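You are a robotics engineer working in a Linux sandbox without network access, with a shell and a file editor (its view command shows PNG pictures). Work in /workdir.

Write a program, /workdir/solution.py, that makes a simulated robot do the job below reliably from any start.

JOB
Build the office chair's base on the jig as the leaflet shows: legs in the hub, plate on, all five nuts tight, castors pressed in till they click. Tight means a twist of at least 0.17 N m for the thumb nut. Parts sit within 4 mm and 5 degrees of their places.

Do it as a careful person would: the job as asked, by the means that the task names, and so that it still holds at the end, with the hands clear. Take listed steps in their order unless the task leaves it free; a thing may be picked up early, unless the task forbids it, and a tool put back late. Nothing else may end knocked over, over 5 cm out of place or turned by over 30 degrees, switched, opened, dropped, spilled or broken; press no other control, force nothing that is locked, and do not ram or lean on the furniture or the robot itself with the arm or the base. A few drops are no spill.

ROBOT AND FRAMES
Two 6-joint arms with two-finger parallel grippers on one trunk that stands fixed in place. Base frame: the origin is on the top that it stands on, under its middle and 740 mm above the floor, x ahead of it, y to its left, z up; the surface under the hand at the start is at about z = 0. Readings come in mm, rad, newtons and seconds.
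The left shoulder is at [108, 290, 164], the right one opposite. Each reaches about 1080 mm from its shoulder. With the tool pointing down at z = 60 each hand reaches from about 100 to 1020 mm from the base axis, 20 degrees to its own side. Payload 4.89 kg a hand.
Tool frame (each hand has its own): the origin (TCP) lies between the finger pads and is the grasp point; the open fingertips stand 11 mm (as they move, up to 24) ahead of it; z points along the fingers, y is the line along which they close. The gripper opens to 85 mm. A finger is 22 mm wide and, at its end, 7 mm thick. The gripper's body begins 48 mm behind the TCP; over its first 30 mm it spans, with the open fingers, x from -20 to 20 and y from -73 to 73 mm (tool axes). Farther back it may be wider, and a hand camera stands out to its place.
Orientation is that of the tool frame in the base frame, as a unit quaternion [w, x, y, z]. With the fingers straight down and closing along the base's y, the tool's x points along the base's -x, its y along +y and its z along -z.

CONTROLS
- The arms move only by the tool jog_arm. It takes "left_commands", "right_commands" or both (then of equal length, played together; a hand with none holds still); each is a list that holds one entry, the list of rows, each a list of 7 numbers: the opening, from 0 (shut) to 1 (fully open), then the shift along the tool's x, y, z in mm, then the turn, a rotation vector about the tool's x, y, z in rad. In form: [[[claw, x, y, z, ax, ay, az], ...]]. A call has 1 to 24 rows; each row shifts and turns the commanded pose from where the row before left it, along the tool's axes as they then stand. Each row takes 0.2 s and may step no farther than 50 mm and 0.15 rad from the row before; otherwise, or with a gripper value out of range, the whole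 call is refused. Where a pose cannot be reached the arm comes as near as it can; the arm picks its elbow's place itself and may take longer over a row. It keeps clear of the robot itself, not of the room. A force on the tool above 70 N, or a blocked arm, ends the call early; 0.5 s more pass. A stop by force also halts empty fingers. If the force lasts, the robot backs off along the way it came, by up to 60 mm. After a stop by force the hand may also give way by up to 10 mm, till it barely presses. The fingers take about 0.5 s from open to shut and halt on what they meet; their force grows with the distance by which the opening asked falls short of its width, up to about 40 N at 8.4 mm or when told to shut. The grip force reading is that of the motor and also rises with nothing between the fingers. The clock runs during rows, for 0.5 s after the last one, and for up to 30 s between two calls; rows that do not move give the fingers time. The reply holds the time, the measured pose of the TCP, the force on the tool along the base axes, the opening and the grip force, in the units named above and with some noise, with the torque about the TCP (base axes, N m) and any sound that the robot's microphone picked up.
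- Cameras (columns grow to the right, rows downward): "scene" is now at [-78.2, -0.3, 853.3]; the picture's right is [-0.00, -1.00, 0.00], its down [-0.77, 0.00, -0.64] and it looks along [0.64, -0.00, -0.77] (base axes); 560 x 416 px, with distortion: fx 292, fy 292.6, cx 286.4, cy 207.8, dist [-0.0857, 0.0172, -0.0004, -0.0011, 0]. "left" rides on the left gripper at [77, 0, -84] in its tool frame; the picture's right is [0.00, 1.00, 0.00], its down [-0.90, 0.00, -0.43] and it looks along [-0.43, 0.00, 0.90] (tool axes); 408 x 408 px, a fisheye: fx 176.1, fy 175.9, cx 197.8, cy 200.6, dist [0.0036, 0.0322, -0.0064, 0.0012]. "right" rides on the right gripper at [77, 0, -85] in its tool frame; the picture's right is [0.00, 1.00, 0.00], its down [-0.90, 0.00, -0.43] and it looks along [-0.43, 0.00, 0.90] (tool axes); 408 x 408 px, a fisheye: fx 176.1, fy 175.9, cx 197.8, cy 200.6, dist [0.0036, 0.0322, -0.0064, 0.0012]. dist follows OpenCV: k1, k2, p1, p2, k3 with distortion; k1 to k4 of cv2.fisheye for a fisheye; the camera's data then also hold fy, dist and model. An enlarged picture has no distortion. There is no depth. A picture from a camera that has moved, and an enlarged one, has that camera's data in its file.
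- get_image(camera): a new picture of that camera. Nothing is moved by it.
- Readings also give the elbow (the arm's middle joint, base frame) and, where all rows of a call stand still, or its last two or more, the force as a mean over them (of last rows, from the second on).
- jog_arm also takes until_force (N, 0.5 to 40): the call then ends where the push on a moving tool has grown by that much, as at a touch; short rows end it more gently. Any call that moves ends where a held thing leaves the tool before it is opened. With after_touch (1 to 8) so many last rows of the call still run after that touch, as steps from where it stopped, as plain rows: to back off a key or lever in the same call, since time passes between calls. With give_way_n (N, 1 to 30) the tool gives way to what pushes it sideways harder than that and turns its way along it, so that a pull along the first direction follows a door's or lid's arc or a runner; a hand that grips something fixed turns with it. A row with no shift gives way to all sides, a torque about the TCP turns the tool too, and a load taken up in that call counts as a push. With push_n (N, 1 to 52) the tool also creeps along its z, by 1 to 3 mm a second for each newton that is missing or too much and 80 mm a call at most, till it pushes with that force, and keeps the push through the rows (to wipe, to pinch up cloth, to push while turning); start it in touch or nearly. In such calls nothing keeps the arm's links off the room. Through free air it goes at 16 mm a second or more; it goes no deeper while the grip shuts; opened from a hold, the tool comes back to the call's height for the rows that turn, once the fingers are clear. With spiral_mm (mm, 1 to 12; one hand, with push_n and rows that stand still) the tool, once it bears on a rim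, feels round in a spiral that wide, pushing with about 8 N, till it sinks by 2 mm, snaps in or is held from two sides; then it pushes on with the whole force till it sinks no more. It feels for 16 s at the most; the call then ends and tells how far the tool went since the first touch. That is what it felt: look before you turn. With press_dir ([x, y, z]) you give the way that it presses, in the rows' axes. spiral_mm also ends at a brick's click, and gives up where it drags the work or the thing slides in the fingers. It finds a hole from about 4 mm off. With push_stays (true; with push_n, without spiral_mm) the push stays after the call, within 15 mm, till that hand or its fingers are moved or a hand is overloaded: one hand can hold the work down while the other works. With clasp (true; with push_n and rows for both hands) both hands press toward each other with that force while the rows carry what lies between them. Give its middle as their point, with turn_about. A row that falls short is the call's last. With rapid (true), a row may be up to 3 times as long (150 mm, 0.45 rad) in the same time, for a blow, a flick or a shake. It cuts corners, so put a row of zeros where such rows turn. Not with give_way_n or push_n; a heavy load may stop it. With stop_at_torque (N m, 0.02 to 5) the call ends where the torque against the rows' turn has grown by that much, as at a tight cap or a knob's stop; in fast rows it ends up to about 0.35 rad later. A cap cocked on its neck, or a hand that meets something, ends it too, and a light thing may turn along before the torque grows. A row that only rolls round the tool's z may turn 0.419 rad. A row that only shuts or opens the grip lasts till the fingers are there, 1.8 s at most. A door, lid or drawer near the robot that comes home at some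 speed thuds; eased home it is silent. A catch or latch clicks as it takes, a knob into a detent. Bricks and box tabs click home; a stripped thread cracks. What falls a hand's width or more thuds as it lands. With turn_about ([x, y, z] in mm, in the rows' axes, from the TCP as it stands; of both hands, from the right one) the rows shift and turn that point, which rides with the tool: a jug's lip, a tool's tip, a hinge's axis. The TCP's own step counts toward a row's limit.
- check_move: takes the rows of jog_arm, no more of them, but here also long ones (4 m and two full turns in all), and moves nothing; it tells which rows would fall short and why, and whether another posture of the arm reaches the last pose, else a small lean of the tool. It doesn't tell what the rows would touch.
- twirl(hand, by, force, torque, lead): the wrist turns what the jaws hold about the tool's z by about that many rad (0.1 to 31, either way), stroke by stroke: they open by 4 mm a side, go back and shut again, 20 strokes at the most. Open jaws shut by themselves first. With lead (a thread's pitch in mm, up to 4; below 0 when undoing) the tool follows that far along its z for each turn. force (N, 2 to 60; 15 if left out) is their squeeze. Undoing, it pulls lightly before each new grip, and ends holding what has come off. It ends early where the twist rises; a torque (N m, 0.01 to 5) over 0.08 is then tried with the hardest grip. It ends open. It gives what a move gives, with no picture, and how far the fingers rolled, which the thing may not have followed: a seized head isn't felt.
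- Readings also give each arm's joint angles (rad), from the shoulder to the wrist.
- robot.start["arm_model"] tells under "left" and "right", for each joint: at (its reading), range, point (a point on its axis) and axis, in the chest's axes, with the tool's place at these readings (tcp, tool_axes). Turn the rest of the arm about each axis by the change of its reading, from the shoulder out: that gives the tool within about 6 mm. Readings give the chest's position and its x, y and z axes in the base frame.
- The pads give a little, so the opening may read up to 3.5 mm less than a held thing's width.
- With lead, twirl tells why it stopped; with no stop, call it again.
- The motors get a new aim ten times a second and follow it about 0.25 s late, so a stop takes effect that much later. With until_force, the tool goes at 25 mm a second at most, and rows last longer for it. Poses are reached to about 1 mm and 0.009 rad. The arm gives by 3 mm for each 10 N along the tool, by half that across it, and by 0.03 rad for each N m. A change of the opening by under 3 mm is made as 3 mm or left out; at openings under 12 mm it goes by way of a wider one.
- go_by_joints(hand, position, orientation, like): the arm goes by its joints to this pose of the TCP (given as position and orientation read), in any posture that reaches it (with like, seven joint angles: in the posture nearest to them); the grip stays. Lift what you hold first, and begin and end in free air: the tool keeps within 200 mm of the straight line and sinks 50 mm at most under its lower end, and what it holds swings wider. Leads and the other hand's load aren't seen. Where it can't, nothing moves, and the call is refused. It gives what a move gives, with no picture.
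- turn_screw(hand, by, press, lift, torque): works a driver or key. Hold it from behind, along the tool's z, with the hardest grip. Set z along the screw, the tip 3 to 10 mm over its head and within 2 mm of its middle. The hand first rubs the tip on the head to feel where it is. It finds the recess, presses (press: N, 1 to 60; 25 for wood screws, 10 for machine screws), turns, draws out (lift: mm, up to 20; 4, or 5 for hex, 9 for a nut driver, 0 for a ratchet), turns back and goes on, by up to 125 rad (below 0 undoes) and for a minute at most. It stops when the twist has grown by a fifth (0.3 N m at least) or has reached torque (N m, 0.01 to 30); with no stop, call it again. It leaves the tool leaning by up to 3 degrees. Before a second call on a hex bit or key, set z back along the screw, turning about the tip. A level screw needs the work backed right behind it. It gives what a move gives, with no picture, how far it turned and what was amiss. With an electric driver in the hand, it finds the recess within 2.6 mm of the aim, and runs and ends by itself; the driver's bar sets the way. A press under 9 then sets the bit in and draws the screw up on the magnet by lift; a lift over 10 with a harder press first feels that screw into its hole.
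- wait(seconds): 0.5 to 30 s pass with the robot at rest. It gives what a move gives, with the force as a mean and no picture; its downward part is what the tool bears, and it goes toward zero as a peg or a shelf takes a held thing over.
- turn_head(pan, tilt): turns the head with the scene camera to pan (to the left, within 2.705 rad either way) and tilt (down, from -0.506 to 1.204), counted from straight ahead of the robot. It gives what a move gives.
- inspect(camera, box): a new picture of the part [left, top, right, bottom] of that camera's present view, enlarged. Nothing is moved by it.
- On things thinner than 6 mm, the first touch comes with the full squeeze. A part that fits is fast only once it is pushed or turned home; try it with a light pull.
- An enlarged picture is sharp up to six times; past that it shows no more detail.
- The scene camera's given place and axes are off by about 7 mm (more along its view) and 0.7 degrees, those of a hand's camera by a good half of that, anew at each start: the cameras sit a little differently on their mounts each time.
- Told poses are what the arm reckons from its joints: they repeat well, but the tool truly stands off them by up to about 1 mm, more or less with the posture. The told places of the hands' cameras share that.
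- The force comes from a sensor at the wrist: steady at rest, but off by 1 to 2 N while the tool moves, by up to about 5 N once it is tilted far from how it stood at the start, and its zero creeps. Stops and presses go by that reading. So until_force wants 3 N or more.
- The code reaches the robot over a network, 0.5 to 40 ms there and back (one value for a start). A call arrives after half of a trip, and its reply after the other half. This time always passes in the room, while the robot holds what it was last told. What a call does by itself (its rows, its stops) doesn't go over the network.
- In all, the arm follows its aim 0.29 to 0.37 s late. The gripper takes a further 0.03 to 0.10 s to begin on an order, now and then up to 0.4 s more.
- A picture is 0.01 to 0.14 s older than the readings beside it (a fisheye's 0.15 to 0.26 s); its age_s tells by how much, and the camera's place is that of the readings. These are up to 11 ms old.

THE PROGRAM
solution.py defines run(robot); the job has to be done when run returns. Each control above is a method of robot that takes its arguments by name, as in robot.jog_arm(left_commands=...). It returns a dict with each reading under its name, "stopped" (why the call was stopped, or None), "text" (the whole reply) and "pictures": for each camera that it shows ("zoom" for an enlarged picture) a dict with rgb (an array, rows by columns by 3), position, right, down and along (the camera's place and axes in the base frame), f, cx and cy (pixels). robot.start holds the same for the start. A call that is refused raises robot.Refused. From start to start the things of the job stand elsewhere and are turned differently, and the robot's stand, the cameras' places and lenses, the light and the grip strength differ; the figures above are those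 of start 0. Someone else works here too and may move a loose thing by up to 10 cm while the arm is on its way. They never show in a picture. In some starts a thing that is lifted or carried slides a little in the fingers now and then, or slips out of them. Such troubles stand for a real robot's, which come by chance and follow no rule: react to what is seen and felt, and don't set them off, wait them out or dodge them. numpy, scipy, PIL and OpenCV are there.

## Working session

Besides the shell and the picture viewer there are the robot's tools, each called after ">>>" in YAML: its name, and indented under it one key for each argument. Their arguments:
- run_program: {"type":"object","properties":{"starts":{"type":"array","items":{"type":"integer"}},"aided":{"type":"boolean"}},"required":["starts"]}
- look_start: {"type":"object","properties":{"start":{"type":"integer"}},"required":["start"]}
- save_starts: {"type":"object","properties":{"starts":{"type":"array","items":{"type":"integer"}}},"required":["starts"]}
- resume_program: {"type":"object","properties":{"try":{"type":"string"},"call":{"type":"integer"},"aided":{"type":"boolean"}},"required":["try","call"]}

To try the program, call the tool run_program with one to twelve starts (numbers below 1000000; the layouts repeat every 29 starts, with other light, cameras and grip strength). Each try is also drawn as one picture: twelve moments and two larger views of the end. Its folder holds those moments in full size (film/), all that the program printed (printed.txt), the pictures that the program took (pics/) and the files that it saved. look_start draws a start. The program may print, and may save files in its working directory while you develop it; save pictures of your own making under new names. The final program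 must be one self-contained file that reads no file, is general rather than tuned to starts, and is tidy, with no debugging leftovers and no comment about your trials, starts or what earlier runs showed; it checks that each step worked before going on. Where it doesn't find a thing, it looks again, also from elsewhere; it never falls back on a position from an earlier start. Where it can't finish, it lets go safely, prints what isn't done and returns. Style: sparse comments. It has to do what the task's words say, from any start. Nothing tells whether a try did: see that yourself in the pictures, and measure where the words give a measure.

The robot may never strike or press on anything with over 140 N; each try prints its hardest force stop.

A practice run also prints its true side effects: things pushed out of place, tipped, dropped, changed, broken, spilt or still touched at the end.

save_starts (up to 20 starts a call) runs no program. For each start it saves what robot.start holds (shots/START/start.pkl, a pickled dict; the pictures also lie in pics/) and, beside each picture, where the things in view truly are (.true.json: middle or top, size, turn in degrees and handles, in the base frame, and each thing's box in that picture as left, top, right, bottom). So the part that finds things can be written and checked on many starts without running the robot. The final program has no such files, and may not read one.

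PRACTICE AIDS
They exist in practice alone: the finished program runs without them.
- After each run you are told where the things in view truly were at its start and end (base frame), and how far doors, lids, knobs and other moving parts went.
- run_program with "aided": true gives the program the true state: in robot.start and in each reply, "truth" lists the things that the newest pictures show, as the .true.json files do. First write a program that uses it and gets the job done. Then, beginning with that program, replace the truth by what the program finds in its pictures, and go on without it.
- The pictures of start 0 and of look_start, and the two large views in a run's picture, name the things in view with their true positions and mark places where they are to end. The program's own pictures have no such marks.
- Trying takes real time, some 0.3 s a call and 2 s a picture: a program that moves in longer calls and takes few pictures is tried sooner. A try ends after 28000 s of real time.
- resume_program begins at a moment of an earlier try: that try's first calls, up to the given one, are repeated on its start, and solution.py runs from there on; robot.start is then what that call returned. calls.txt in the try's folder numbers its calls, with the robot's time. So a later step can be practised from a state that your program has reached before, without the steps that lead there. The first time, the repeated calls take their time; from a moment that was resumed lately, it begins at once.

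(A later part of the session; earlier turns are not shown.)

```bash
cd /workdir/dev; cat src/d_vision.py src/e_arm.py
```

```text
# ---------------------------------------------------------------- seeing

@dataclass(eq=False)
class Thing:
    shape: Shape
    pose: np.ndarray
    loose: bool = False

    @property
    def centre(self):
        return carry(self.pose, self.shape.centre)

    def hides(self, points, eye, skin=0.5):
        rays = unit(eye - points)
        near = norm(np.cross(self.centre - points, rays), axis=1) < self.shape.radius + abs(skin)
        local = inv(self.pose)
        near[near] = self.shape.hides(carry(local, points[near]), carry(local, eye), skin)
        return near


class Picture:
    def __init__(self, data, mount, balls):
        """mount corrects the camera's told pose; balls (x, y, z, radius) stand for the robot."""
        self.data, self.mount = data, mount
        self.told = frame(data["position"], np.transpose([data["right"], data["down"], data["along"]]))
        self.balls = balls[norm(balls[:, :3] - self.eye, axis=1) > balls[:, 3] + 15]
        self.tones = np.sqrt(data["rgb"].astype(np.float32) / 255)
        self.blurred = {}

    @property
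    def eye(self):
        return (self.told @ self.mount)[:3, 3]

    def project(self, points, nudge=np.eye(4)):
        data, pose = self.data, self.told @ self.mount @ nudge
        x, y, z = np.moveaxis((points - pose[:3, 3]) @ pose[:3, :3], -1, 0)
        if data.get("model") == "fisheye":
            radius = np.hypot(x, y) + 1e-9
            angle = np.arctan2(radius, z)
            gain = angle * np.polyval([*data["dist"][3::-1], 1], np.minimum(angle, 1.6) ** 2) / radius
        else:
            gain = 1 / np.maximum(z, 1e-3)
            if data.get("model"):
                gain *= np.polyval([*data["dist"][1::-1], 1], np.minimum((x * x + y * y) * gain ** 2, 2))
        return np.stack([data["cx"] + data["f"] * gain * x, data["cy"] + data.get("fy", data["f"]) * gain * y], -1)

    def scale(self, point):
        """Pixels to the millimetre."""
        return self.data["f"] / norm(point - self.eye)

    def frames(self, pixels):
        inside = np.all((pixels > 4) & (pixels < np.array(self.tones.shape[1::-1]) - 5), axis=-1)
        if self.data.get("model") == "fisheye":
            inside &= norm(pixels - (self.data["cx"], self.data["cy"]), axis=-1) < 0.46 * len(self.tones)
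        return inside

    def shows(self, points, scenery=(), skin=0.5):
        shown = self.frames(self.project(points))
        rays, toward = points[shown] - self.eye, self.balls[:, :3] - self.eye
        depth = np.clip(unit(rays) @ toward.T, 0, norm(rays, axis=1)[:, None])
        miss = (toward ** 2).sum(1) - 2 * depth * (unit(rays) @ toward.T) + depth ** 2
        shown[shown] = np.all(miss > (self.balls[:, 3] + 2) ** 2, axis=1)
        for thing in scenery:
            shown[shown] = ~thing.hides(points[shown], self.eye, skin)
        return shown

    def smooth(self, grain):
        """The blurred picture and the noise of a difference across that grain."""
        if grain not in self.blurred:
            image = cv2.GaussianBlur(self.tones, (0, 0), 0.8 * grain)
            noise = np.percentile(norm(image[::3, 2 * grain:] - image[::3, :-2 * grain], axis=2), 30)
            self.blurred[grain] = image, noise
        return self.blurred[grain]

    def edges(self, shape, pose, scenery):
        """The shape's edge rows that this picture should show, in the shape's frame."""
        rows = shape.outline(carry(inv(pose), self.eye))
        return rows[self.shows(carry(pose, rows[:, :3]), scenery)]

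    def trace(self, rows, pose):
        """Pixels of edge rows, the direction across each, and whether that is known to be the lighter side."""
        pixels = self.project(carry(pose, rows[:, :3]))
        along = unit(self.project(carry(pose, rows[:, :3] + 0.1 * rows[:, 3:6])) - pixels)
        across = along[:, ::-1] * (-1, 1)
        lighter = ((self.project(carry(pose, rows[:, :3] + 0.1 * rows[:, 6:])) - pixels) * across).sum(1)
        return pixels, across * np.where(lighter < 0, -1, 1)[:, None], np.any(rows[:, 6:], axis=1)


def sample(image, pixels):
    pixels = pixels.astype(np.float32)
    return cv2.remap(image, pixels[..., 0], pixels[..., 1], cv2.INTER_CUBIC, borderMode=cv2.BORDER_REPLICATE)


def match(picture, rows, pose, window):
    """For each edge row the likeliest edge within window pixels: its place, the way across it and its weight."""
    pixels, across, sided = picture.trace(rows, pose)
    grain = max(1, round(window / 5))
    image, noise = picture.smooth(grain)
    steps = np.arange(-window - grain, window + 1.1 * grain, grain / 4)
    probes = pixels[:, None] + steps[:, None] * across[:, None]
    profile = np.mean([sample(image, probes + k * grain * across[:, None, ::-1] * (-1, 1)) for k in (-2, -1, 0, 1, 2)], axis=0)
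    change, steps = profile[:, 8:] - profile[:, :-8], steps[5:-5]
    strength = norm(change, axis=2) * ((change.sum(2) > 0) | ~sided[:, None])
    before, middle, after = strength[:, :-2], strength[:, 1:-1], strength[:, 2:]
    peaks = (middle - 1.5 * noise - 0.005).clip(0) * (middle >= before) * (middle > after)
    best = np.arange(len(rows)), np.argmax(np.sqrt(peaks) * np.exp(-(steps / window) ** 2), axis=1)
    vertex = (before - after)[best] / np.minimum(2 * (before - 2 * middle + after)[best], -1e-6)
    offset = steps[best[1]] + grain / 4 * vertex.clip(-1, 1)
    return pixels + offset[:, None] * across, across, (peaks[best] / 0.03).clip(0, 1)


Fit = namedtuple("Fit", "pose share evidence")


def likeliest(fits):
    return max(fits, key=lambda found: found.evidence)


def fit(shape, pose, pictures, slack, windows=(5, 3, 1.5, 0.8), scenery=(), pivot=None, mount_slack=None):
    """Lays the shape's edges onto the pictures; gives the pose and how well the edges are met.

    slack is how far the pose may be off about the pivot (mm and degrees). With mount_slack the pictures' mount
    is corrected as well.
    """
    pivot = shift(*carry(pose, shape.centre)) if pivot is None else pivot
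    slack = np.r_[slack, [] if mount_slack is None else mount_slack]
    slack = np.where(np.arange(len(slack)) % 6 < 3, slack, np.radians(slack))
    numbers, start = np.zeros(len(slack)), inv(pivot) @ pose

    def misses(numbers):
        now = pivot @ twist(numbers[:6] * slack[:6]) @ start
        nudge = np.eye(4) if mount_slack is None else twist(numbers[6:] * slack[6:])
        return np.concatenate([((picture.project(carry(now, rows[:, :3]), nudge) - found) * across).sum(1)
                               for picture, rows, found, across, _, _ in views])

    for window in windows:
        views = []
        for picture in pictures:
            rows = picture.edges(shape, pose, scenery)
            if len(rows) >= 12:
                scale = picture.scale(pivot[:3, 3])
                width = max(2.0, window * scale)
                views.append((picture, rows, *match(picture, rows, pose, width),
                              np.tile([width, 0.3 + 0.15 * scale, min(1.0, 30 / len(rows))], (len(rows), 1))))
        if not views:
            return Fit(pose, 0.0, -np.inf)
        weights = np.concatenate([view[4] for view in views])
        width, error, share = np.vstack([view[5] for view in views]).T
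        for _ in range(3):
            miss = misses(numbers)
            slopes = np.transpose([(misses(numbers + 1e-3 * step) - miss) / 1e-3 for step in np.eye(len(slack))])
            trust = weights * share / error ** 2 / (1 + (3 * miss / width) ** 2)
            numbers -= np.linalg.solve(slopes.T * trust @ slopes + np.eye(len(slack)), slopes.T * trust @ miss + numbers)
        pose = pivot @ twist(numbers[:6] * slack[:6]) @ start
        if mount_slack is not None:
            for picture in pictures:
                picture.mount = picture.mount @ twist(numbers[6:] * slack[6:])
            miss, numbers[6:] = misses(np.r_[numbers[:6], np.zeros(6)]), 0
        else:
            miss = misses(numbers)
    met = np.sqrt(weights) * (abs(miss) < 2 * error)
    return Fit(pose, float(met.mean()), float((met - 0.45).sum() - (numbers ** 2).sum()))


def search(shape, poses, pictures, span, step, scenery=(), count=4):
    """The best few of these poses, each tried at level offsets of up to span."""
    ticks = np.arange(-span, span + step / 2, step)
    offsets = box(ticks, ticks, [0])
    scores, counts = np.zeros((len(poses), len(offsets))), np.zeros((len(poses), len(offsets)))
    ways = circle((0, 0, 0), "z", 1, np.arange(16) * 22.5)[1][:, :2].astype(np.float32)
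    for picture in pictures:
        reach = max(1, round(0.7 * step * picture.scale(carry(poses[0], shape.centre))))
        image, noise = picture.smooth(max(1, reach // 3))
        slope = np.stack([cv2.Sobel(image.sum(2), cv2.CV_32F, *order) for order in ((1, 0), (0, 1))], -1) * max(1, reach // 3) / 7
        size = norm(slope, axis=2, keepdims=True) + 1e-6
        answer = np.sqrt(((size - 2 * noise - 0.005) / 0.1).clip(0, 1)) * (slope @ ways.T / size).clip(0) ** 8
        answer = cv2.dilate(answer, cv2.getStructuringElement(cv2.MORPH_ELLIPSE, (2 * reach + 1,) * 2))
        answer = np.dstack([answer, np.maximum(answer, np.roll(answer, 8, axis=2))]) - 0.7 * answer.mean(2, keepdims=True)
        for k, pose in enumerate(poses):
            rows = picture.edges(shape, pose, scenery) if span < shape.radius / 2 else shape.outline(carry(inv(pose), picture.eye))
            rows = rows[::1 + len(rows) // 150]
            _, across, sided = picture.trace(rows, pose)
            pixels = picture.project(carry(pose, rows[:, :3]) + offsets[:, None]).round()
            inside = picture.frames(pixels)
            u, v = np.moveaxis((pixels * inside[..., None]).astype(int), -1, 0)
            scores[k] += (answer[v, u, np.argmax(across @ ways.T, axis=1) + 16 * ~sided] * inside).sum(1)
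            counts[k] += inside.sum(1)
    scores /= counts + 0.2 * counts.max() + 1
    best = []
    for index in np.argsort(-scores, axis=None)[:400]:
        k, j = divmod(index, len(offsets))
        pose = shift(*offsets[j]) @ poses[k]
        if len(best) < count and all(norm(carry(pose, shape.corners) - carry(other, shape.corners), axis=1).max() > 3 * step
                                     for other in best):
            best.append(pose)
    return best


# ---------------------------------------------------------------- the arms

TOOL_LENGTH = 242.0
JOINT_LOW = np.array([-2.2, -1.2, 0.25, 0.25, 0.4, -3.0])
JOINT_HIGH = np.array([1.5, 1.7, 2.65, 3.0, np.pi - 0.4, 3.0])
PLAY = 12.0
BACK = 50.0
HOME = (-0.05, -0.35, 1.75, 1.4, np.pi / 2, 0)
CAMERA = frame((77, 0, -84.5), [[0, -0.9026, -0.4305], [1, 0, 0], [0, -0.4305, 0.9026]])


def fingertip(width):
    """How far the fingertips stand ahead of the TCP at an opening."""
    return np.sqrt(57.15 ** 2 - (width / 2 - 4.9) ** 2) - 32


def hand_balls(width):
    """The gripper and its camera as balls (x, y, z, radius) in the tool frame."""
    half, tip = width / 2, fingertip(width)
    finger = [(x, half + 3.7, tip - z, 3.7) for x in (-7.5, 0, 7.5) for z in (3.5, 10, 17, 24, 31)]
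    finger += [(x, half + 9.5, tip - z, 3.7) for x in (-4, 4) for z in (11, 19, 27)]
    finger += [(x, half + y, tip - z, r) for x in (-6, 6) for y, z, r in ((10, 38, 8), (17, 45, 9), (24, 52, 10))]
    finger += [(0, 0.55 * half + 30, tip - 72, 21), (0, 59, -62 - 0.62 * half, 11), (0, 0.3 * half + 12, -68, 21), (0, 42, -92, 24)]
    body = [(0, 0, -105, 42), (0, 0, -145, 46), (0, 0, -190, 46), (79, 0, -97, 25), (53, 0, -115, 16)]
    body += [(-43, y, z, 14.5) for y in (-5, 5) for z in (-91, -112)]
    return np.vstack([finger, np.array(finger) * (1, -1, 1, 1), body])


def spin(axis, angles):
    return Rotation.from_rotvec(np.outer(angles, np.eye(3)["xyz".index(axis)])).as_matrix()


class Linkage:
    """One arm's kinematics. The left arm is the mirror image of the right."""

    def __init__(self, side):
        self.mirror = np.diag([1.0, -1.0 if side == "left" else 1.0, 1.0, 1.0])
        self.shoulder = np.array([60.0, -420.0, 164.0])

    def _points(self, q):
        def out(angle, length):
            return length * np.c_[np.sin(angle), 0 * angle, np.cos(angle)]
        elbow = out(q[:, 1], 425)
        wrist = elbow + out(q[:, 1] + q[:, 2], 392)
        return elbow, wrist, wrist + out(q[:, 1] + q[:, 2] - q[:, 3] + np.pi / 2, 100) + (0, 134, 0)

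    def forward(self, q):
        swing = spin("z", q[:, 0])
        poses = np.tile(np.eye(4), (len(q), 1, 1))
        poses[:, :3, :3] = (swing @ spin("y", q[:, 1] + q[:, 2] - q[:, 3]) @ spin("x", np.pi / 2 - q[:, 4])
                            @ DOWN[:3, :3] @ spin("z", q[:, 5]))
        poses[:, :3, 3] = self.shoulder + (swing @ self._points(q)[2][..., None])[..., 0] + TOOL_LENGTH * poses[:, :3, 2]
        return self.mirror @ poses @ self.mirror

    def solve(self, poses):
        """Joint angles for a stack of tool poses, and which of them lie within the joints' ranges."""
        poses = self.mirror @ poses @ self.mirror
        x, y, z = (poses[:, :3, 3] - TOOL_LENGTH * poses[:, :3, 2] - self.shoulder).T
        radius = np.maximum(np.hypot(x, y), 135)
        q1 = np.arctan2(y, x) - np.arcsin(134 / radius)
        local = spin("z", -q1) @ poses[:, :3, :3]
        pitch, roll = np.arctan2(-local[:, 0, 2], -local[:, 2, 2]), np.arcsin(np.clip(-local[:, 1, 2], -1, 1))
        out, up = np.sqrt(radius ** 2 - 134 ** 2) - 100 * np.cos(pitch), z + 100 * np.sin(pitch)
        q3 = np.arccos(np.clip((out ** 2 + up ** 2 - 425 ** 2 - 392 ** 2) / (2 * 425 * 392), -1, 1))
        q2 = np.arctan2(out, up) - np.arctan2(392 * np.sin(q3), 425 + 392 * np.cos(q3))
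        rest = DOWN[:3, :3] @ spin("x", roll) @ spin("y", -pitch) @ local
        q = np.c_[q1, q2, q3, q2 + q3 - pitch, np.pi / 2 + roll, np.arctan2(rest[:, 1, 0], rest[:, 0, 0])]
        return q, np.all((q > JOINT_LOW) & (q < JOINT_HIGH), axis=1)

    def balls(self, q):
        """The links as balls (x, y, z, radius), for a stack of joint angles."""
        elbow, wrist, hand = self._points(q)
        y = np.array([0, 1, 0])
        links = [(k * elbow + 138 * y, 52) for k in np.linspace(0.3, 0.75, 7)] + [(0.93 * elbow + 138 * y, 86)]
        links += [(elbow + k * y, 62) for k in (10, 60)] + [(0.87 * elbow + 0.13 * wrist + 7 * y, 58)]
        links += [(elbow + k * (wrist - elbow) + 7 * y, 42) for k in np.linspace(0.25, 0.9, 6)]
        links += [(wrist + k * y, 46) for k in (-10, 60, 134)] + [(hand, 50), (1.5 * hand - 0.5 * (wrist + 134 * y), 42)]
        centres = np.stack([centre for centre, _ in links], 1) @ np.swapaxes(spin("z", q[:, 0]), 1, 2) + self.shoulder
        return np.dstack([carry(self.mirror, centres), np.tile([radius for _, radius in links], (len(q), 1))])


def placed(pose, balls):
    centres = carry(pose, balls[:, :3])
    return np.concatenate([centres, np.broadcast_to(balls[:, 3:], (*centres.shape[:-1], 1))], -1)


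def gap(balls, things, most=25.0):
    """How far each ball is from the nearest thing, up to most."""
    gaps = np.full(len(balls), most)
    reach = balls[:, 3] + most
    for thing in things:
        corners = carry(thing.pose, thing.shape.corners)
        near = np.flatnonzero(balls[:, 2] - reach < corners[:, 2].max())
        for k in (1, 0):
            near = near[abs(balls[near, k] - balls[near, k].clip(corners[:, k].min(), corners[:, k].max())) < reach[near]]
        if len(near):
            distance = thing.shape.distance(carry(inv(thing.pose), balls[near, :3]), reach[near])
            gaps[near] = np.minimum(gaps[near], distance - balls[near, 3])
    return gaps


def between(a, b, shares):
    step = untwist(inv(a) @ b)
    return np.array([a @ twist(share * step) for share in shares])


def detours(start, end, clear):
    """Ways between two postures, from trees of clear steps grown at random from both."""
    chance, trees = np.random.default_rng(0), ([[start]], [[end]])
    for k in range(300):
        own, other = trees[k % 2], trees[1 - k % 2]
        way = own[chance.integers(len(own))]
        q = way[-1] + chance.normal(0, 0.25, 6) + (0, -0.1, 0, -0.1, 0, 0)
        if clear([way[-1], q]):
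            own.append([*way, q])
            way = own[-1] + min(other, key=lambda way: norm(way[-1] - q))[::-1]
            yield way[::-1] if k % 2 else way


class Arm(Linkage):
    """Moves one arm, and knows what it holds."""

    def __init__(self, bench, side):
        super().__init__(side)
        self.bench, self.side = bench, side
        self.aim, self.claw = self.pose, 1.0
        self.mount = np.eye(4)
        self.parked = Thing(PARKED, self.mirror)
        self.load, self.hold, self.grasp = None, None, None

    def read(self, name):
        return self.bench.reading[f"{self.side}_{name}"]

    @property
    def pose(self):
        w, x, y, z = self.read("orientation")
        return frame(self.read("position"), Rotation.from_quat([x, y, z, w]).as_matrix())

    @property
    def joints(self):
        return np.delete(self.read("joint angles"), 2)

    @property
    def width(self):
        return float(np.clip(self.read("gripper_width"), 0, 85))

    @property
    def holding(self):
        return self.load is not None and self.width > self.grasp.width / 2

    @property
    def other(self):
        return next(arm for arm in self.bench.arms if arm is not self)

    def body(self):
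        return np.vstack([self.balls(self.joints[None])[0], placed(self.pose, hand_balls(self.width))])

    def clearance(self, poses, width, things, load=None, most=25.0):
        """The least gap at each tool pose, the links' gaps counting half; minus infinity where it is out of reach."""
        q, reached = self.solve(poses)
        hand = hand_balls(width) if load is None else np.vstack([hand_balls(width), load])
        gaps = np.where(reached, most, -np.inf)
        for balls, share in ((self.balls(q[reached]) + (0, 0, 0, 4), 0.5), (placed(poses[reached], hand), 1.0)):
            found = share * gap(balls.reshape(-1, 4), [*things, self.other.parked], most / share)
            gaps[reached] = np.minimum(gaps[reached], found.reshape(balls.shape[:2]).min(1))
        return gaps

    def jog(self, poses, rest=0, **options):
        """Plays one row to each pose and then some rows at rest; gives the reason if it was stopped."""
        poses = [self.aim, *poses]
        poses += [poses[-1]] * rest
        rows = [[self.claw, *map(float, untwist(inv(a) @ b))] for a, b in zip(poses, poses[1:])]
        for first in range(0, len(rows), 24):
            stopped = self.bench.call("jog_arm", **{f"{self.side}_commands": [rows[first:first + 24]]}, **options)["stopped"]
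            if stopped:
                break
        distance, angle = apart(poses[-1], self.pose)
        astray = stopped or "push_n" in options or distance > 2.5 or angle > 1.2
        self.aim = self.pose if astray else between(poses[-1], self.pose, [0.5])[0]
        return stopped

    def line(self, goal, stride=20.0, rest=0, **options):
        distance, angle = apart(self.aim, goal)
        count = int(max(distance / stride, angle / 5)) + 1
        return self.jog(between(self.aim, goal, np.arange(1, count + 1) / count), rest, **options)

    def press(self, force, **options):
        """Pushes straight down."""
        return self.jog([], rest=6, push_n=force, press_dir=[-float(value) for value in self.aim[2, :3]], **options)

    def grip(self, width):
        self.claw = float(np.clip(width / 85, 0, 1))
        self.jog([], rest=1)

    def back_off(self):
        self.line(self.aim @ shift(z=-BACK), stride=12, rest=2)

    def let_go(self):
        thing, self.load = self.load, None
        thing.pose = self.pose @ self.hold
        self.grip(max(self.width, self.grasp.width) + PLAY)
        self.back_off()
        return thing

    def check_load(self):
        if not self.holding:
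            raise Trouble(f"the {self.side} hand has lost its load")

    def route(self, goal):
        """Tool poses for a clear way to the goal: an arc if there is one, else a way round."""
        things = [thing for thing in self.bench.things if thing is not self.load]
        load = None if self.load is None else placed(self.hold, self.load.shape.skin())
        width = max(self.width, 85 * self.claw)
        start, end = self.solve(np.array([self.aim, goal]))[0].clip(JOINT_LOW + 1e-3, JOINT_HIGH - 1e-3)
        ends = self.forward(np.array([start, end]))
        at_ends = self.clearance(ends, width, things, load)

        def clear(way, room):
            poses = self.forward(np.vstack([self._stretch(a, b)[0] for a, b in zip(way, way[1:])]))
            gone = norm(poses[:, None, :3, 3] - ends[:, :3, 3], axis=2)
            return np.all(self.clearance(poses, width, things, load) >= np.minimum(room, (at_ends + room / 120 * gone).min(1) - 1.5))

        raised = np.array([0, -1, 0, -1, 0, 0])
        arcs = [[start, start + a * raised, end + b * raised, end]
                for a, b in sorted(itertools.product((0, 0.08, 0.18, 0.32, 0.5), repeat=2), key=sum)]
        for room in (18, 6):
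            way = next((way for way in itertools.chain(arcs, detours(start, end, lambda way: clear(way, room))) if clear(way, room)), None)
            if way is not None:
                return [pose for a, b in zip(way, way[1:]) if abs(a - b).max() > 1e-6 for pose in self.forward(self._stretch(a, b)[1])]
        raise Trouble(f"the {self.side} arm has no clear way")

    def _stretch(self, a, b):
        """Joint angles from a to b: close together for checking, and one to a row, eased at both ends."""
        poses = self.forward(np.linspace(a, b, 21))
        steps = np.array([apart(first, second) for first, second in zip(poses, poses[1:])]).max(0) * 20
        size = max(steps[0] / (32 if self.load else 42), steps[1] / 7.5, abs(a - b).max() / 0.16)
        count = int(size) + 3
        pace = np.minimum(1, np.minimum(np.arange(count) + 1, count - np.arange(count)) / 2.5)
        return np.linspace(a, b, int(3 * size) + 3)[1:], a + np.outer(np.cumsum(pace) / pace.sum(), b - a)

    def travel(self, goal):
        """Through free air to the goal, and to rest there."""
        self.other.make_way()
        stopped = self.jog(self.route(goal), rest=2)
        if not stopped and apart(self.aim, goal)[0] > 0.5:
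            stopped = self.line(goal, rest=2)
        if stopped:
            raise Trouble(f"the {self.side} arm was stopped: {stopped}")

    def make_way(self):
        home = self.forward(np.array([HOME]))[0]
        if apart(self.pose, home)[0] > 30 and self.jog(self.route(home)):
            raise Trouble(f"the {self.side} arm could not make way")

    def regard(self, point, distance, tilt=0, unlike=None):
        """Brings the camera this far from the point, at about this tilt and on another side than unlike, if it can."""
        views = [(a, t, r, d) for t in (0, 15, 30, 45) for a in range(0, 360 if t else 1, 45)
                 for r in range(0, 360, 45) for d in (1, 1.3, 1.7)]
        poses = np.array([shift(*point) @ turn("z", a) @ turn("y", t) @ turn("z", r) @ DOWN @ shift(-77, 0, 84.5 - d * distance)
                          for a, t, r, d in views])
        eyes = carry(poses, CAMERA[:3, 3])
        tilts, distances = np.array(views)[:, [1, 3]].T
        costs = norm((self.solve(poses)[0] - self.joints) * (2, 2, 2, 1, 1, 0.6), axis=1) + abs(tilts - tilt) / 12 + 6 * distances
        if unlike is not None:
            costs += 100 * (unit(eyes - point) @ unit(unlike - point) > np.cos(np.radians(24)))
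        costs[self.clearance(poses, 85, self.bench.things) < 12] = np.inf
        for k in np.argsort(costs)[:np.sum(costs < np.inf)]:
            if not any(thing.hides(point[None] + (0, 0, 25), eyes[k])[0] for thing in self.bench.things if thing.shape is LEAFLET):
                self.claw = 1.0
                self.travel(poses[k])
                return True
        return False

    def picture(self, point=None, radius=0.0):
        """The hand camera's whole view, or the part around a point, enlarged."""
        if point is None:
            data = self.bench.call("get_image", camera=self.side)["pictures"][self.side]
        else:
            lens = self.bench.lenses[self.side]
            x, y, z = carry(inv(self.pose @ CAMERA @ self.mount), point)
            middle = (lens["cx"], lens["cy"]) + lens["f"] * np.arctan2(np.hypot(x, y), z) * unit([x, y])
            half = np.clip(lens["f"] * np.arctan(radius / norm([x, y, z])), 34, 130)
            middle = middle.clip(half, len(lens["rgb"]) - half)
            corners = [int(value) for value in np.r_[middle - half, middle + half]]
            data = self.bench.call("inspect", camera=self.side, box=corners)["pictures"]["zoom"]
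        return Picture(data, self.mount, self.bench.body())
```

```bash
cd /workdir/dev; cat src/f_bench.py src/g_grasps.py; cat hooks.py ed.py build.py
```

```text
# ---------------------------------------------------------------- finding things

def resting(shape, up):
    """The pose in which a shape lies on the plane z = 0 with this side up, its centre over the origin."""
    pose = frame((0, 0, 0), Rotation.align_vectors([[0, 0, 1]], [up])[0].as_matrix())
    x, y, _ = carry(pose, shape.centre)
    return shift(-x, -y, -carry(pose, shape.corners)[:, 2].min()) @ pose


def about(point, *turns):
    return [shift(*point) @ pose @ shift(*np.negative(point)) for pose in itertools.chain(*turns)]


@dataclass(eq=False)
class Kind:
    """How a kind of part is looked for. It may lie with any of ups on top, and is laid down with the first steady ones."""
    name: str
    shape: Shape
    count: int
    colour: str
    area: float
    bridge: int
    ups: list
    steady: int
    headings: range
    lookalikes: list
    span: float
    step: float
    distance: float


LEGS = Kind("leg", LEG, count=5, colour="dark", area=3500, bridge=4, span=48, step=6, distance=260,
            ups=[(-0.168, 0, 0.986), (0.04, 1, 0), (0.04, -1, 0), (0.09, 0, -1)], steady=1, headings=range(0, 360, 4),
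            lookalikes=[shift(x) for x in range(-36, 37, 3)])
PLATES = Kind("clamp plate", PLATE, count=1, colour="brass", area=3500, bridge=4, span=40, step=4, distance=220,
              ups=[(0, 0, 1)], steady=1, headings=range(0, 72, 6), lookalikes=[turn("z", angle) for angle in range(-36, 36)])
NUTS = Kind("thumb nut", NUT, count=5, colour="red", area=120, bridge=1, span=12, step=1.5, distance=170,
            ups=[(0, 0, 1), (0, 0, -1), (1, 0, 0)], steady=3, headings=range(0, 360, 15),
            lookalikes=[turn("z", angle) for angle in range(-20, 25, 5)])
CASTORS = Kind("castor", CASTOR, count=5, colour="dark", area=900, bridge=7, span=28, step=4, distance=200,
               ups=[(0, 1, 0), (0, -1, 0), *circle((0, 0, 0), "y", 1, np.arange(0, 360, 30))[1]], steady=2, headings=range(0, 360, 15),
               lookalikes=about(AXLE, (turn("y", angle) @ turn("z", flip) for angle in range(0, 360, 4) for flip in (0, 180))))
KINDS = {kind.shape: kind for kind in (LEGS, PLATES, NUTS, CASTORS)}
TABLE = np.array([(-470, 290), (-620, 645)])
CELL = 2.5
SURE = 0.48


class Bench:
    """The robot's latest readings, and where everything is."""

    def __init__(self, robot):
        self.robot, self.reading, self.heard = robot, robot.start, ""
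        self.lenses = robot.start["pictures"]
        self.arms = self.left, self.right = Arm(self, "left"), Arm(self, "right")
        self.room, self.jig, self.hub, self.leaflet = (Thing(shape, np.eye(4)) for shape in (ROOM, JIG, HUB, LEAFLET))
        self.things = [self.room, self.jig, self.hub, self.leaflet, Thing(MAST, np.eye(4))]

    def call(self, control, **arguments):
        try:
            reply = getattr(self.robot, control)(**arguments)
        except self.robot.Refused as refusal:
            raise Trouble(f"{control} was refused: {refusal}") from refusal
        self.reading = {**self.reading, **reply}
        self.heard += str(reply.get("heard", ""))
        return reply

    def body(self):
        return np.vstack([arm.body() for arm in self.arms])

    def loose(self, kind=None):
        return [thing for thing in self.things if thing.loose and (kind is None or thing.shape is kind.shape)]

    def missing(self, kind):
        return kind.count - sum(thing.shape is kind.shape for thing in self.things)

    def around(self, thing=None):
        """What may hide the thing."""
        return [other for other in self.things if other is not thing and other.shape not in (ROOM, MAST)]

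    def set_hub(self, pose):
        self.hub.pose = shift(*pose[:2, 3], HUB_TOP) @ turn("z", heading(pose))
        self.jig.pose = self.room.pose = self.hub.pose @ shift(z=-HUB_TOP)

    def find_jig(self):
        pictures = [Picture(data, np.eye(4), self.body()) for data in self.lenses.values()]
        for _ in range(3):
            guesses = search(JIG, [shift(690) @ turn("z", angle) for angle in range(-32, 33, 8)], pictures, 240, 12, count=6)
            guesses = [fit(JIG, pose, pictures, (20, 20, 0.1, 0.1, 0.1, 8), (20, 12, 8)).pose @ shift(z=HUB_TOP) for pose in guesses]
            found = [fit(HUB, pose, [picture], (15, 15, 0.1, 0.1, 0.1, 3), (16, 10, 6)) for pose in guesses for picture in pictures]
            pose, share, _ = likeliest(found)
            if share > 0.55:
                self.set_hub(pose)
                return self.find_leaflet(pictures)
            pictures = [Picture(self.call("inspect", camera="scene", box=[110, 60, 450, 320])["pictures"]["zoom"], np.eye(4), self.body())]
            pictures += [arm.picture() for arm in self.arms]
        raise Trouble("the jig was not found")

    def find_leaflet(self, pictures):
        poses = [self.jig.pose @ shift(-260) @ turn("z", angle) for angle in range(-24, 25, 3)]
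        pose = search(LEAFLET, poses, pictures, 200, 10)[0]
        self.leaflet.pose = fit(LEAFLET, pose, pictures, (10, 10, 0.1, 0.1, 0.1, 2), (14, 10, 7)).pose

    def calibrate(self, arm):
        """Finds how the hand's camera sits on its mount, from views of the hub from all round."""
        top, pictures = self.hub.pose[:3, 3], []
        views = [(0, 0, roll, aside) for roll, aside in ((0, 0), (100, 50), (170, -40), (-100, 50), (0, -70), (0, 70))]
        views += [(side, 30, 0, 0) for side in (90, 180, 270)]
        poses = []
        for side, tilt, roll, aside in views:
            options = np.array([shift(*top) @ turn("z", side) @ turn("y", tilt + more) @ turn("z", roll - side) @ DOWN @ shift(-77, aside, -back)
                                for more in (0, -15, 15) for back in (135, 180, 230)])
            poses += list(options[arm.clearance(options, 85, self.things) > 8][:1])
        if len(poses) < 4:
            raise Trouble(f"the {arm.side} camera cannot be brought over the hub")
        arm.claw, arm.mount, tops = 1.0, np.eye(4), []
        for pose in sorted(poses, key=lambda pose: arm.solve(pose[None])[0][0, 5]):
            arm.travel(pose)
            picture = arm.picture(self.hub.pose[:3, 3], 100)
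            guess = search(HUB, [self.hub.pose @ turn("z", angle) for angle in (-6, -3, 0, 3, 6)], [picture], 30, 3)[0]
            seen = fit(HUB, guess, [picture], (5, 5, 4, 0.1, 0.1, 3)).pose
            if not pictures:
                self.set_hub(seen)
            pictures.append(picture)
            tops.append(carry(inv(picture.told), seen[:3, 3]))

        def misses(numbers):
            seen = [carry(picture.told @ twist(numbers[:6]), top) for picture, top in zip(pictures, tops)]
            return np.r_[np.ravel(seen - np.r_[numbers[6:], HUB_TOP]), numbers[:3] / 4, np.degrees(numbers[3:6]) / 0.5]

        numbers = least_squares(misses, np.r_[np.zeros(6), top[:2]], loss="soft_l1").x
        for picture in pictures:
            picture.mount = twist(numbers[:6])
        pose = frame((*numbers[6:], HUB_TOP), self.hub.pose[:3, :3])
        pose, share, _ = fit(HUB, pose, pictures, (8, 8, 0.3, 0.05, 0.05, 2), (4, 2.5, 1.5, 0.8, 0.8),
                             pivot=pose, mount_slack=(4, 4, 4, 0.5, 0.5, 0.5))
        if share < 0.6:
            raise Trouble(f"the {arm.side} camera does not show the hub clearly")
        arm.mount = pictures[0].mount
        self.set_hub(pose)

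    def ground(self, points):
        """The height of what is fixed under each point."""
        heights = np.arange(0.0, 100)
        columns = np.c_[np.repeat(points[:, :2], len(heights), axis=0), np.tile(heights, len(points)), np.zeros(len(heights) * len(points))]
        inside = gap(columns, [thing for thing in self.things if not thing.loose and thing.shape is not LEAFLET], 1.0) <= 0
        return (inside.reshape(len(points), -1) * heights).max(1)

    def buried(self, shape, pose):
        """Whether much of a part would be inside what is fixed."""
        return np.mean(gap(placed(pose, shape.skin()), [thing for thing in self.things if not thing.loose], 1.0) < -5) > 0.2

    def recognise(self, kind, point, pictures, scenery):
        """The best fit of this kind of part near a point, in any way that it can lie."""
        grounds = self.ground(np.vstack([point, circle(point, "z", 0.7 * kind.shape.radius, np.arange(0, 360, 60))[0]]))
        rests = [resting(kind.shape, up) for up in kind.ups]
        poses = [shift(*point[:2], height) @ turn("z", angle) @ rest for height in np.unique(6 * np.round(grounds / 6))
                 for rest in rests for angle in kind.headings]
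        slack = (5, 5, 5, 5, 5, 10) if len(pictures) > 1 else (5, 5, 0.04 * kind.shape.radius, 4, 4, 10)
        found = [fit(kind.shape, pose, pictures, slack, kind.step * np.array([1.5, 1, 0.5, 0.25]), scenery)
                 for pose in search(kind.shape, poses, pictures, kind.span, kind.step, scenery, count=6)]
        best = likeliest(found).pose
        found += [fit(kind.shape, pose, pictures, slack, (2.5, 1.5, 1), scenery)
                  for pose in search(kind.shape, best @ np.array(kind.lookalikes), pictures, 1.5, 1.5, scenery)]
        return likeliest([each for each in found if not self.buried(kind.shape, each.pose)] + [Fit(best, 0.0, -np.inf)])

    def patches(self, picture):
        """A map of the table from one picture: its cells' places, which are in view, and their colours."""
        cells = box(*(np.arange(*ends, CELL) for ends in TABLE), [18]).reshape(len(np.arange(*TABLE[0], CELL)), -1, 3)
        cells = carry(self.jig.pose, cells)
        seen = unit(picture.eye - cells)[..., 2] > 0.55
        seen[seen] = picture.shows(cells[seen], [self.leaflet], skin=-12)
        seen = cv2.erode(seen.astype(np.uint8), np.ones((9, 9))) > 0
        image = sample(picture.smooth(1)[0], picture.project(cells)) ** 2 + 0.01
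        bare = seen & (norm(cells[..., :2] - self.hub.pose[:2, 3], axis=2) > 270)
        red, green, blue = np.moveaxis(image / np.median(image[bare if bare.sum() > 500 else ...].reshape(-1, 3), axis=0), -1, 0)
        colours = {"red": red > 1.55 * green, "brass": (green > 1.5 * blue) & (red < 1.5 * green) & (green < 1.15),
                   "dark": (green < 0.66) & (red < 1.25 * green) & (blue > 0.75 * green)}
        return cells, seen, {kind: seen & (cv2.morphologyEx((colours[kind.colour] & seen).astype(np.uint8), cv2.MORPH_CLOSE,
                                                            np.ones((kind.bridge,) * 2)) > 0) for kind in KINDS.values()}

    def survey(self, arm):
        """Brings the loose things up to date with what the hand's camera sees from where it is."""
        picture = arm.picture()
        cells, seen, colours = self.patches(picture)
        for thing in self.loose():
            near = seen & (norm(cells - thing.centre, axis=2) < 2 * thing.shape.radius)
            near[near] = thing.hides(cells[near], picture.eye, 1.5)
            near[near] = picture.shows(cells[near], self.around(thing))
            kind = KINDS[thing.shape]
            if thing is not arm.load and near.sum() * CELL ** 2 > kind.area and colours[kind][near].mean() < 0.5:
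                if fit(thing.shape, thing.pose, [picture], (2, 2, 1, 1, 1, 2), (4, 3), self.around(thing)).share < SURE:
                    self.things.remove(thing)
        for kind in KINDS.values():
            tried = []
            while self.missing(kind) and len(tried) < 6:
                point = self.blob(kind, picture, cells, colours[kind], tried)
                if point is None:
                    break
                pose, share, _ = self.recognise(kind, point, [arm.picture(point, kind.shape.radius + kind.span)], self.around())
                thing = Thing(kind.shape, pose, loose=True)
                if share > SURE and all(norm(thing.centre - other.centre) > 18 for other in self.around()):
                    self.things.append(thing)
                else:
                    tried.append(point)

    def blob(self, kind, picture, cells, mask, tried):
        """The middle of a patch of this kind's colour that nothing known accounts for."""
        mask = mask.copy()
        for thing in self.around():
            if thing.shape is HUB or thing.shape in KINDS and KINDS[thing.shape].colour == kind.colour:
                mask[mask] = ~thing.hides(cells[mask], picture.eye, -6)
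        for point in tried:
            mask &= norm(cells - point, axis=2) > 0.8 * kind.span
        mask = cv2.morphologyEx(mask.astype(np.uint8), cv2.MORPH_OPEN, np.ones((3, 3) if kind is NUTS else (5, 5)))
        count, labels, stats, _ = cv2.connectedComponentsWithStats(mask)
        if count == 1 or stats[1:, cv2.CC_STAT_AREA].max() * CELL ** 2 < kind.area:
            return None
        patch = cells[labels == 1 + np.argmax(stats[1:, cv2.CC_STAT_AREA])]
        point = patch[np.argmax(norm(patch - patch.mean(0), axis=1))]
        for reach in (1.8, 1.1, 0.9):
            point = patch[norm(patch - point, axis=1) < reach * kind.shape.radius].mean(0)
        return point


# ---------------------------------------------------------------- grasps and plans

REGRASP_COST = 6.0
FLATS = 48.0


@dataclass(eq=False)
class Grasp:
    pose: np.ndarray
    width: float
    cost: float


def pinches(contact, width, reach, tilt, cost=0.0, turned_cost=0.0):
    """The two grasps, half a turn apart, that close along the y of contact with the fingertips reach beyond it."""
    pose = contact @ turn("y", tilt) @ shift(z=reach - fingertip(width))
    return [Grasp(pose, width, cost), Grasp(pose @ turn("z", 180), width, cost + turned_cost)]


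def leg_grasps():
    for x, z, width, cost in ((112, -11, 47.3, 0), (135, -8, 45.4, 1), (158, -5, 43.4, 3)):
        for tilt in range(-50, 60, 10):
            yield from pinches(shift(x, 0, z) @ DOWN, width, 10, tilt, cost + abs(tilt) / 25, turned_cost=2)


def plate_grasps():
    for angle, tilt in itertools.product(range(0, 180, 18), range(-48, 60, 12)):
        reach = (5.7 - 11 * np.sin(np.radians(abs(tilt)))) / np.cos(np.radians(tilt))
        yield from pinches(turn("z", angle) @ shift(z=10) @ DOWN, 55, reach, tilt, abs(tilt) / 12)


def nut_grasps():
    for angle, tilt in itertools.product(np.arange(0, 180, 22.5), (0, -20, 20, -40, 40, -55, 55, -90, 90, -130, 130, 180)):
        cost = 0.5 * (tilt != 0) + 0.5 * (angle % 45 == 0)
        yield from pinches(turn("z", angle) @ shift(z=15) @ DOWN, 24, 8 if tilt == 0 else 3, tilt, cost)
    for angle, aside in itertools.product(range(0, 180, 15), (-5, 5)):
        yield from pinches(turn("z", angle) @ shift(aside, 0, 15) @ DOWN, 24, 1, 0, 4)


def castor_grasps():
    for tilt in range(-180, 180, 15):
        yield from pinches(shift(12, 0, 35) @ DOWN, FLATS, 14, tilt, turned_cost=1)
        yield from pinches(shift(20, 0, 29) @ turn("z", 90) @ DOWN, 57, 12, tilt, 1)
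        for slope in (35, 55, 80):
            yield from pinches(shift(*AXLE) @ turn("y", slope) @ shift(1.75) @ turn("z", 90) @ DOWN, 53.5, 12, tilt, 2.5)
    for tilt in (-55, -50):
        yield from pinches(shift(12, 0, 35) @ DOWN, FLATS, 14, tilt, turned_cost=1)
    for slope, tilt in itertools.product(range(0, 165, 15), (-90, 90)):
        yield from pinches(shift(*AXLE) @ turn("y", slope) @ shift(1.75) @ turn("z", 90) @ DOWN, 53.5, -8, tilt, 4)


def leaflet_grasps():
    for y, tilt in itertools.product(range(-160, 161, 40), (-30, 0, 30)):
        yield from pinches(shift(-152.5, y, 263) @ turn("y", -30.2) @ turn("z", 90) @ DOWN, 26, 25, tilt, abs(y) / 50 + abs(tilt) / 30)


def fitting(shape, grasps):
    """Those grasps in which the opened hand keeps clear of the part itself."""
    part = [Thing(shape, np.eye(4))]
    return [grasp for grasp in grasps if all(
        gap(placed(grasp.pose @ shift(z=-back), hand_balls(grasp.width + PLAY)), part).min() > 0.9 for back in (0, 12, 25))]


GRASPS = {shape: fitting(shape, grasps()) for shape, grasps in (
    (LEG, leg_grasps), (PLATE, plate_grasps), (NUT, nut_grasps), (CASTOR, castor_grasps), (LEAFLET, leaflet_grasps))}
Place = namedtuple("Place", "pose base cost", defaults=(None, 0.0))
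Move = namedtuple("Move", "cost thing arm grasp place")


def without(things, unwanted):
    return [thing for thing in things if thing is not unwanted]


def awkwardness(arm, poses, grasps, things):
    """For each pose of a part and each grasp, the cost of taking it from there or of putting it there."""
    tools = np.array(poses)[:, None] @ np.array([grasp.pose for grasp in grasps]).reshape(-1, 4, 4)
    slant = 180 - lean(tools)
    gaps = np.where(slant < 78, 8.0, -np.inf)
    widths = np.broadcast_to([grasp.width for grasp in grasps], gaps.shape)
    roll = np.zeros(gaps.shape)
    for back, up in ((0, 0), (BACK, 0), (0, BACK), (BACK / 2, 0), (0, BACK / 2)):
        for width in np.unique(widths):
            chosen = (widths == width) & (gaps > 0.5)
            if chosen.any():
                moved = shift(z=up) @ tools[chosen] @ shift(z=-back)
                gaps[chosen] = np.minimum(gaps[chosen], arm.clearance(moved, width + PLAY, things, most=8.0))
                roll[chosen] = np.maximum(roll[chosen], abs(arm.solve(moved)[0][:, 5]))
    return np.where((gaps > 0.5) & (roll < 2.96), (slant / 40) ** 2 + 10 / gaps.clip(0.5) - 1.25 + 8 * (roll - 2.55).clip(0), np.inf)


def plan(arms, things, parts, goals, stops, dislikes):
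    """The first move of the cheapest way to get one of the parts to a goal; it may be taken anew at the stops."""
    grasps, places = GRASPS[parts[0].shape], goals + stops
    own = np.array([[grasp.cost + dislikes[arm, grasp] for grasp in grasps] for arm in arms])
    take = own + [[awkwardness(arm, [part.pose], grasps, without(things, part))[0] for arm in arms] for part in parts]
    put = np.full((len(places), *own.shape), np.inf)
    for k, arm in enumerate(arms):
        useful = np.flatnonzero((take[:, k].min(0) < np.inf) | bool(stops and take.min() < np.inf))
        put[:, k, useful] = awkwardness(arm, [place.pose for place in places], [grasps[g] for g in useful],
                                        things if len(parts) > 1 else without(things, parts[0]))
    put += np.array([place.cost for place in places])[:, None, None]
    onward = np.r_[np.zeros(len(goals)), np.full(len(stops), np.inf)]
    for _ in range(3):
        in_hand = (put + onward[:, None, None]).min(0)
        onward[len(goals):] = (put[len(goals):] + own + in_hand).min((1, 2)) + REGRASP_COST
    costs = take[:, None] + put + onward[:, None, None]
    t, p, k, g = np.unravel_index(np.argmin(costs), costs.shape)
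    return Move(costs[t, p, k, g], parts[t], arms[k], grasps[g], places[p])


# ---- dev hooks
import pickle, time, base64, zlib, sys, traceback
np.set_printoptions(precision=1, suppress=True, linewidth=220)
import builtins, warnings
warnings.simplefilter('ignore')
LOG = open('log.txt', 'w')
def print(*a, **k):
    builtins.print(*a, file=LOG, flush=True)
    if not str(a[0]).startswith((' ', '==')): builtins.print(*a)
_call = Bench.call
NCALL = [0]
VERBOSE = [False]
DEG = np.array([1, 1, 1, 57.3, 57.3, 57.3])
T0 = time.time()
def call(self, control, **a):
    try: r = _call(self, control, **a)
    finally: NCALL[0] += 1
    if r.get('stopped') or r.get('heard') or 'push_n' in a or control == 'twirl' or VERBOSE[0] and control not in ('inspect', 'get_image'):
        side = 'left' if ('left_commands' in a or a.get('hand') == 'left' or a.get('camera') == 'left') else 'right'
        extra = [l[:150] for l in r['text'].split('\n') if not l.startswith(('left_', 'right_', 'chest', 'head', 'time:', 'truth', 'left joints allow', 'right joints allow'))]
        extra = [l.replace('the force on the tool changed by as much as was asked', 'TOUCH').split('; the commanded')[0] for l in extra]
        g = self.reading
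        print(f"    #{NCALL[0]} t={r['time']} {control} {({k: v for k, v in a.items() if 'commands' not in k and k != 'press_dir'})} p={g[side+'_position']} F={g[side+'_ft_force']} w={g[side+'_gripper_width']} g={g[side+'_grasp_force']} {extra}")
    return r
Bench.call = call
_pic = Picture.__init__
def pinit(self, data, mount, balls):
    _pic(self, data, mount, balls); self.n = NCALL[0]
    d = dict(data); d['rgb'] = cv2.imencode('.jpg', d['rgb'], [cv2.IMWRITE_JPEG_QUALITY, 98])[1]
    pickle.dump((d, mount, balls), open(f'p{NCALL[0]:04d}.pkl', 'wb'))
Picture.__init__ = pinit
NAMES = {LEG: 'leg', PLATE: 'plate', NUT: 'nut', CASTOR: 'castor'}
ALLN = {**NAMES, HUB: 'hub', LEAFLET: 'leaflet', JIG: 'jig'}
def show(T): return f"{T[:3,3]} ypr {Rotation.from_matrix(T[:3,:3]).as_euler('ZYX', degrees=True)}"
def checkpoint(j, label):
    b = j.bench; parts = [t for t in b.things if t.shape in NAMES]
    st = dict(hub=b.hub.pose, leaflet=b.leaflet.pose, home=j.leaflet_home, left=len(j.steps), mounts=[a.mount for a in b.arms], n=NCALL[0],
              lenses={h: (b.lenses[h]['cx'], b.lenses[h]['cy'], b.lenses[h]['f']) for h in ('left', 'right')},
              things=[(NAMES[t.shape], t.pose, t.loose) for t in parts],
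              dislikes=[(a.side, NAMES[s], k, j.dislikes[a, g]) for a in b.arms for s in NAMES for k, g in enumerate(GRASPS[s]) if j.dislikes[a, g]],
              arms=[(a.claw, a.aim, parts.index(a.load) if a.load in parts else None, a.hold) for a in b.arms])
    pickle.dump(st, open(f'cp_{label}.pkl', 'wb'))
def restore(j):
    b = j.bench; st = pickle.loads(zlib.decompress(base64.b64decode(STATE))); NCALL[0] = st['n']; shapes = {v: k for k, v in NAMES.items()}
    b.set_hub(st['hub']); b.leaflet.pose = st['leaflet']; j.leaflet_home = st['home']; del j.steps[:len(j.steps) - st['left']]
    ts = [Thing(shapes[n], T, l) for n, T, l in st['things']]; b.things += ts
    b.lenses = {h: dict(cx=c[0], cy=c[1], f=c[2], rgb=range(408)) for h, c in st['lenses'].items()}
    for side, s, k, v in st['dislikes']: j.dislikes[getattr(b, side), GRASPS[shapes[s]][k]] = v
    for a, m, (claw, aim, load, hold) in zip(b.arms, st['mounts'], st['arms']):
        a.mount, a.claw, a.aim, a.hold = m, claw, aim, hold; a.load = None if load is None else ts[load]
        if a.load: a.grasp = Grasp(inv(hold), a.width, 0)
BENCH = [None]
def near(shape, pose):
    c = carry(pose, shape.centre); ts = [t for t in BENCH[0].reading.get('truth', []) if ALLN.get(shape, '?') in t['name']]
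    if not ts: return ''
    t = min(ts, key=lambda t: norm(t['centre'] - c))
    return f"| est-true {c - t['centre']} yaw {t['yaw']} tilt {t['tilt']}"
_rec = Bench.recognise
def rec(self, kind, point, pictures, scenery):
    t0 = time.time(); r = _rec(self, kind, point, pictures, scenery); pose, share, ev = r
    print('    recognise', kind.name, [p.n for p in pictures], '->', show(pose), f'{share:.2f} {ev:.0f}', near(kind.shape, pose), f'{time.time()-t0:.1f}s'); return r
Bench.recognise = rec
_fit = fit
def fit(shape, pose, pictures, *a, **k):
    r = _fit(shape, pose, pictures, *a, **k); f = sys._getframe(1)
    if f.f_code.co_name == '<listcomp>': f = f.f_back
    who = f.f_code.co_name
    if who in ('fitted', 'study', 'glance', 'measure_hold', 'hover', 'tighten', 'find_leaflet', 'calibrate', 'confirm'):
        step = untwist(inv(pose) @ r.pose) * DEG; step[:3] = carry(r.pose, shape.centre) - carry(pose, shape.centre)
        print('   ', who, ALLN[shape], [p.n for p in pictures], step, f'{r.share:.2f} {r.evidence:.0f}', near(shape, r.pose) if shape in NAMES else show(r.pose) if who != 'hover' else '')
    return r
def logged(cls, method, text=lambda *a: '', after=None):
    f = getattr(cls, method)
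    def g(*a, **k):
        print(f'  {method} #{NCALL[0]}', text(*a)); r = f(*a, **k)
        if after: print('   ->', after(r, *a))
        return r
    setattr(cls, method, g)
def about_move(j):
    m = j.move
    return '' if m is None else f'cost {m.cost:.1f} w {m.grasp.width} g {show(m.grasp.pose)} to {"table" if m.place.base is None else "seat"} {show(m.place.pose)}'
logged(Hands, 'take', lambda j, arm, thing, grasp: f'{arm.side} {name(thing)} at {thing.centre} {about_move(j)}', lambda r, j, arm, *a: f'width {arm.width}')
logged(Hands, 'insert', after=lambda r, j, arm, place: f'depth {untwist(inv(place.pose) @ arm.pose @ arm.hold) * DEG}')
for m in ('set_down', 'press_home', 'tighten', 'slide_leaflet'): logged(Hands, m)
logged(Job, 'lay_down')
logged(Hands, 'look_at', lambda j, p, d: f'{p} {d}')
logged(Job, 'put_aside', lambda j, t: f'{name(t)} {t.centre}')
logged(Job, 'make_room', lambda j, m, *a: f'cost {m.cost:.1f}')
_attempt = Job.attempt
def attempt(self, label, *a):
    checkpoint(self, label.replace(' ', '')); b = self.bench
    print(f'== {label} call {NCALL[0]} t={b.reading["time"]} real {time.time()-T0:.0f} missing', [b.missing(k) for k in KINDS.values()], flush=True)
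    if STOP and label.startswith(STOP): return False
    return _attempt(self, label, *a)
Job.attempt = attempt
_init = Job.__init__
def init(self, robot):
    _init(self, robot); BENCH[0] = self.bench
    if STATE: restore(self)
Job.__init__ = init
STOP = None
def sub(f,a,b):
    f='/workdir/dev/src/'+f; s=open(f).read(); assert s.count(a)==1,(f,s.count(a),a); open(f,'w').write(s.replace(a,b))
def between_(f,a,b,new):
    f='/workdir/dev/src/'+f; s=open(f).read(); i=s.index(a); j=s.index(b,i); open(f,'w').write(s[:i]+new+s[j:])
import glob,sys,base64,zlib
src=''.join(open(f).read() for f in sorted(glob.glob('/workdir/dev/src/[a-z]_*.py')))
args=sys.argv[1:]
if args and args[0]!='final':
    src+=open('/workdir/dev/hooks.py').read()
    cp=[a for a in args if a.endswith('.pkl')]
    src+='\nSTATE = %r\n'%(base64.b64encode(zlib.compress(open(cp[0],'rb').read())) if cp else None)
    for a in args:
        if a.endswith('.py'): src+=open(a).read()
compile(src,'s','exec'); open('/workdir/solution.py','w').write(src); print(len(src.split('\n')),'lines')
```

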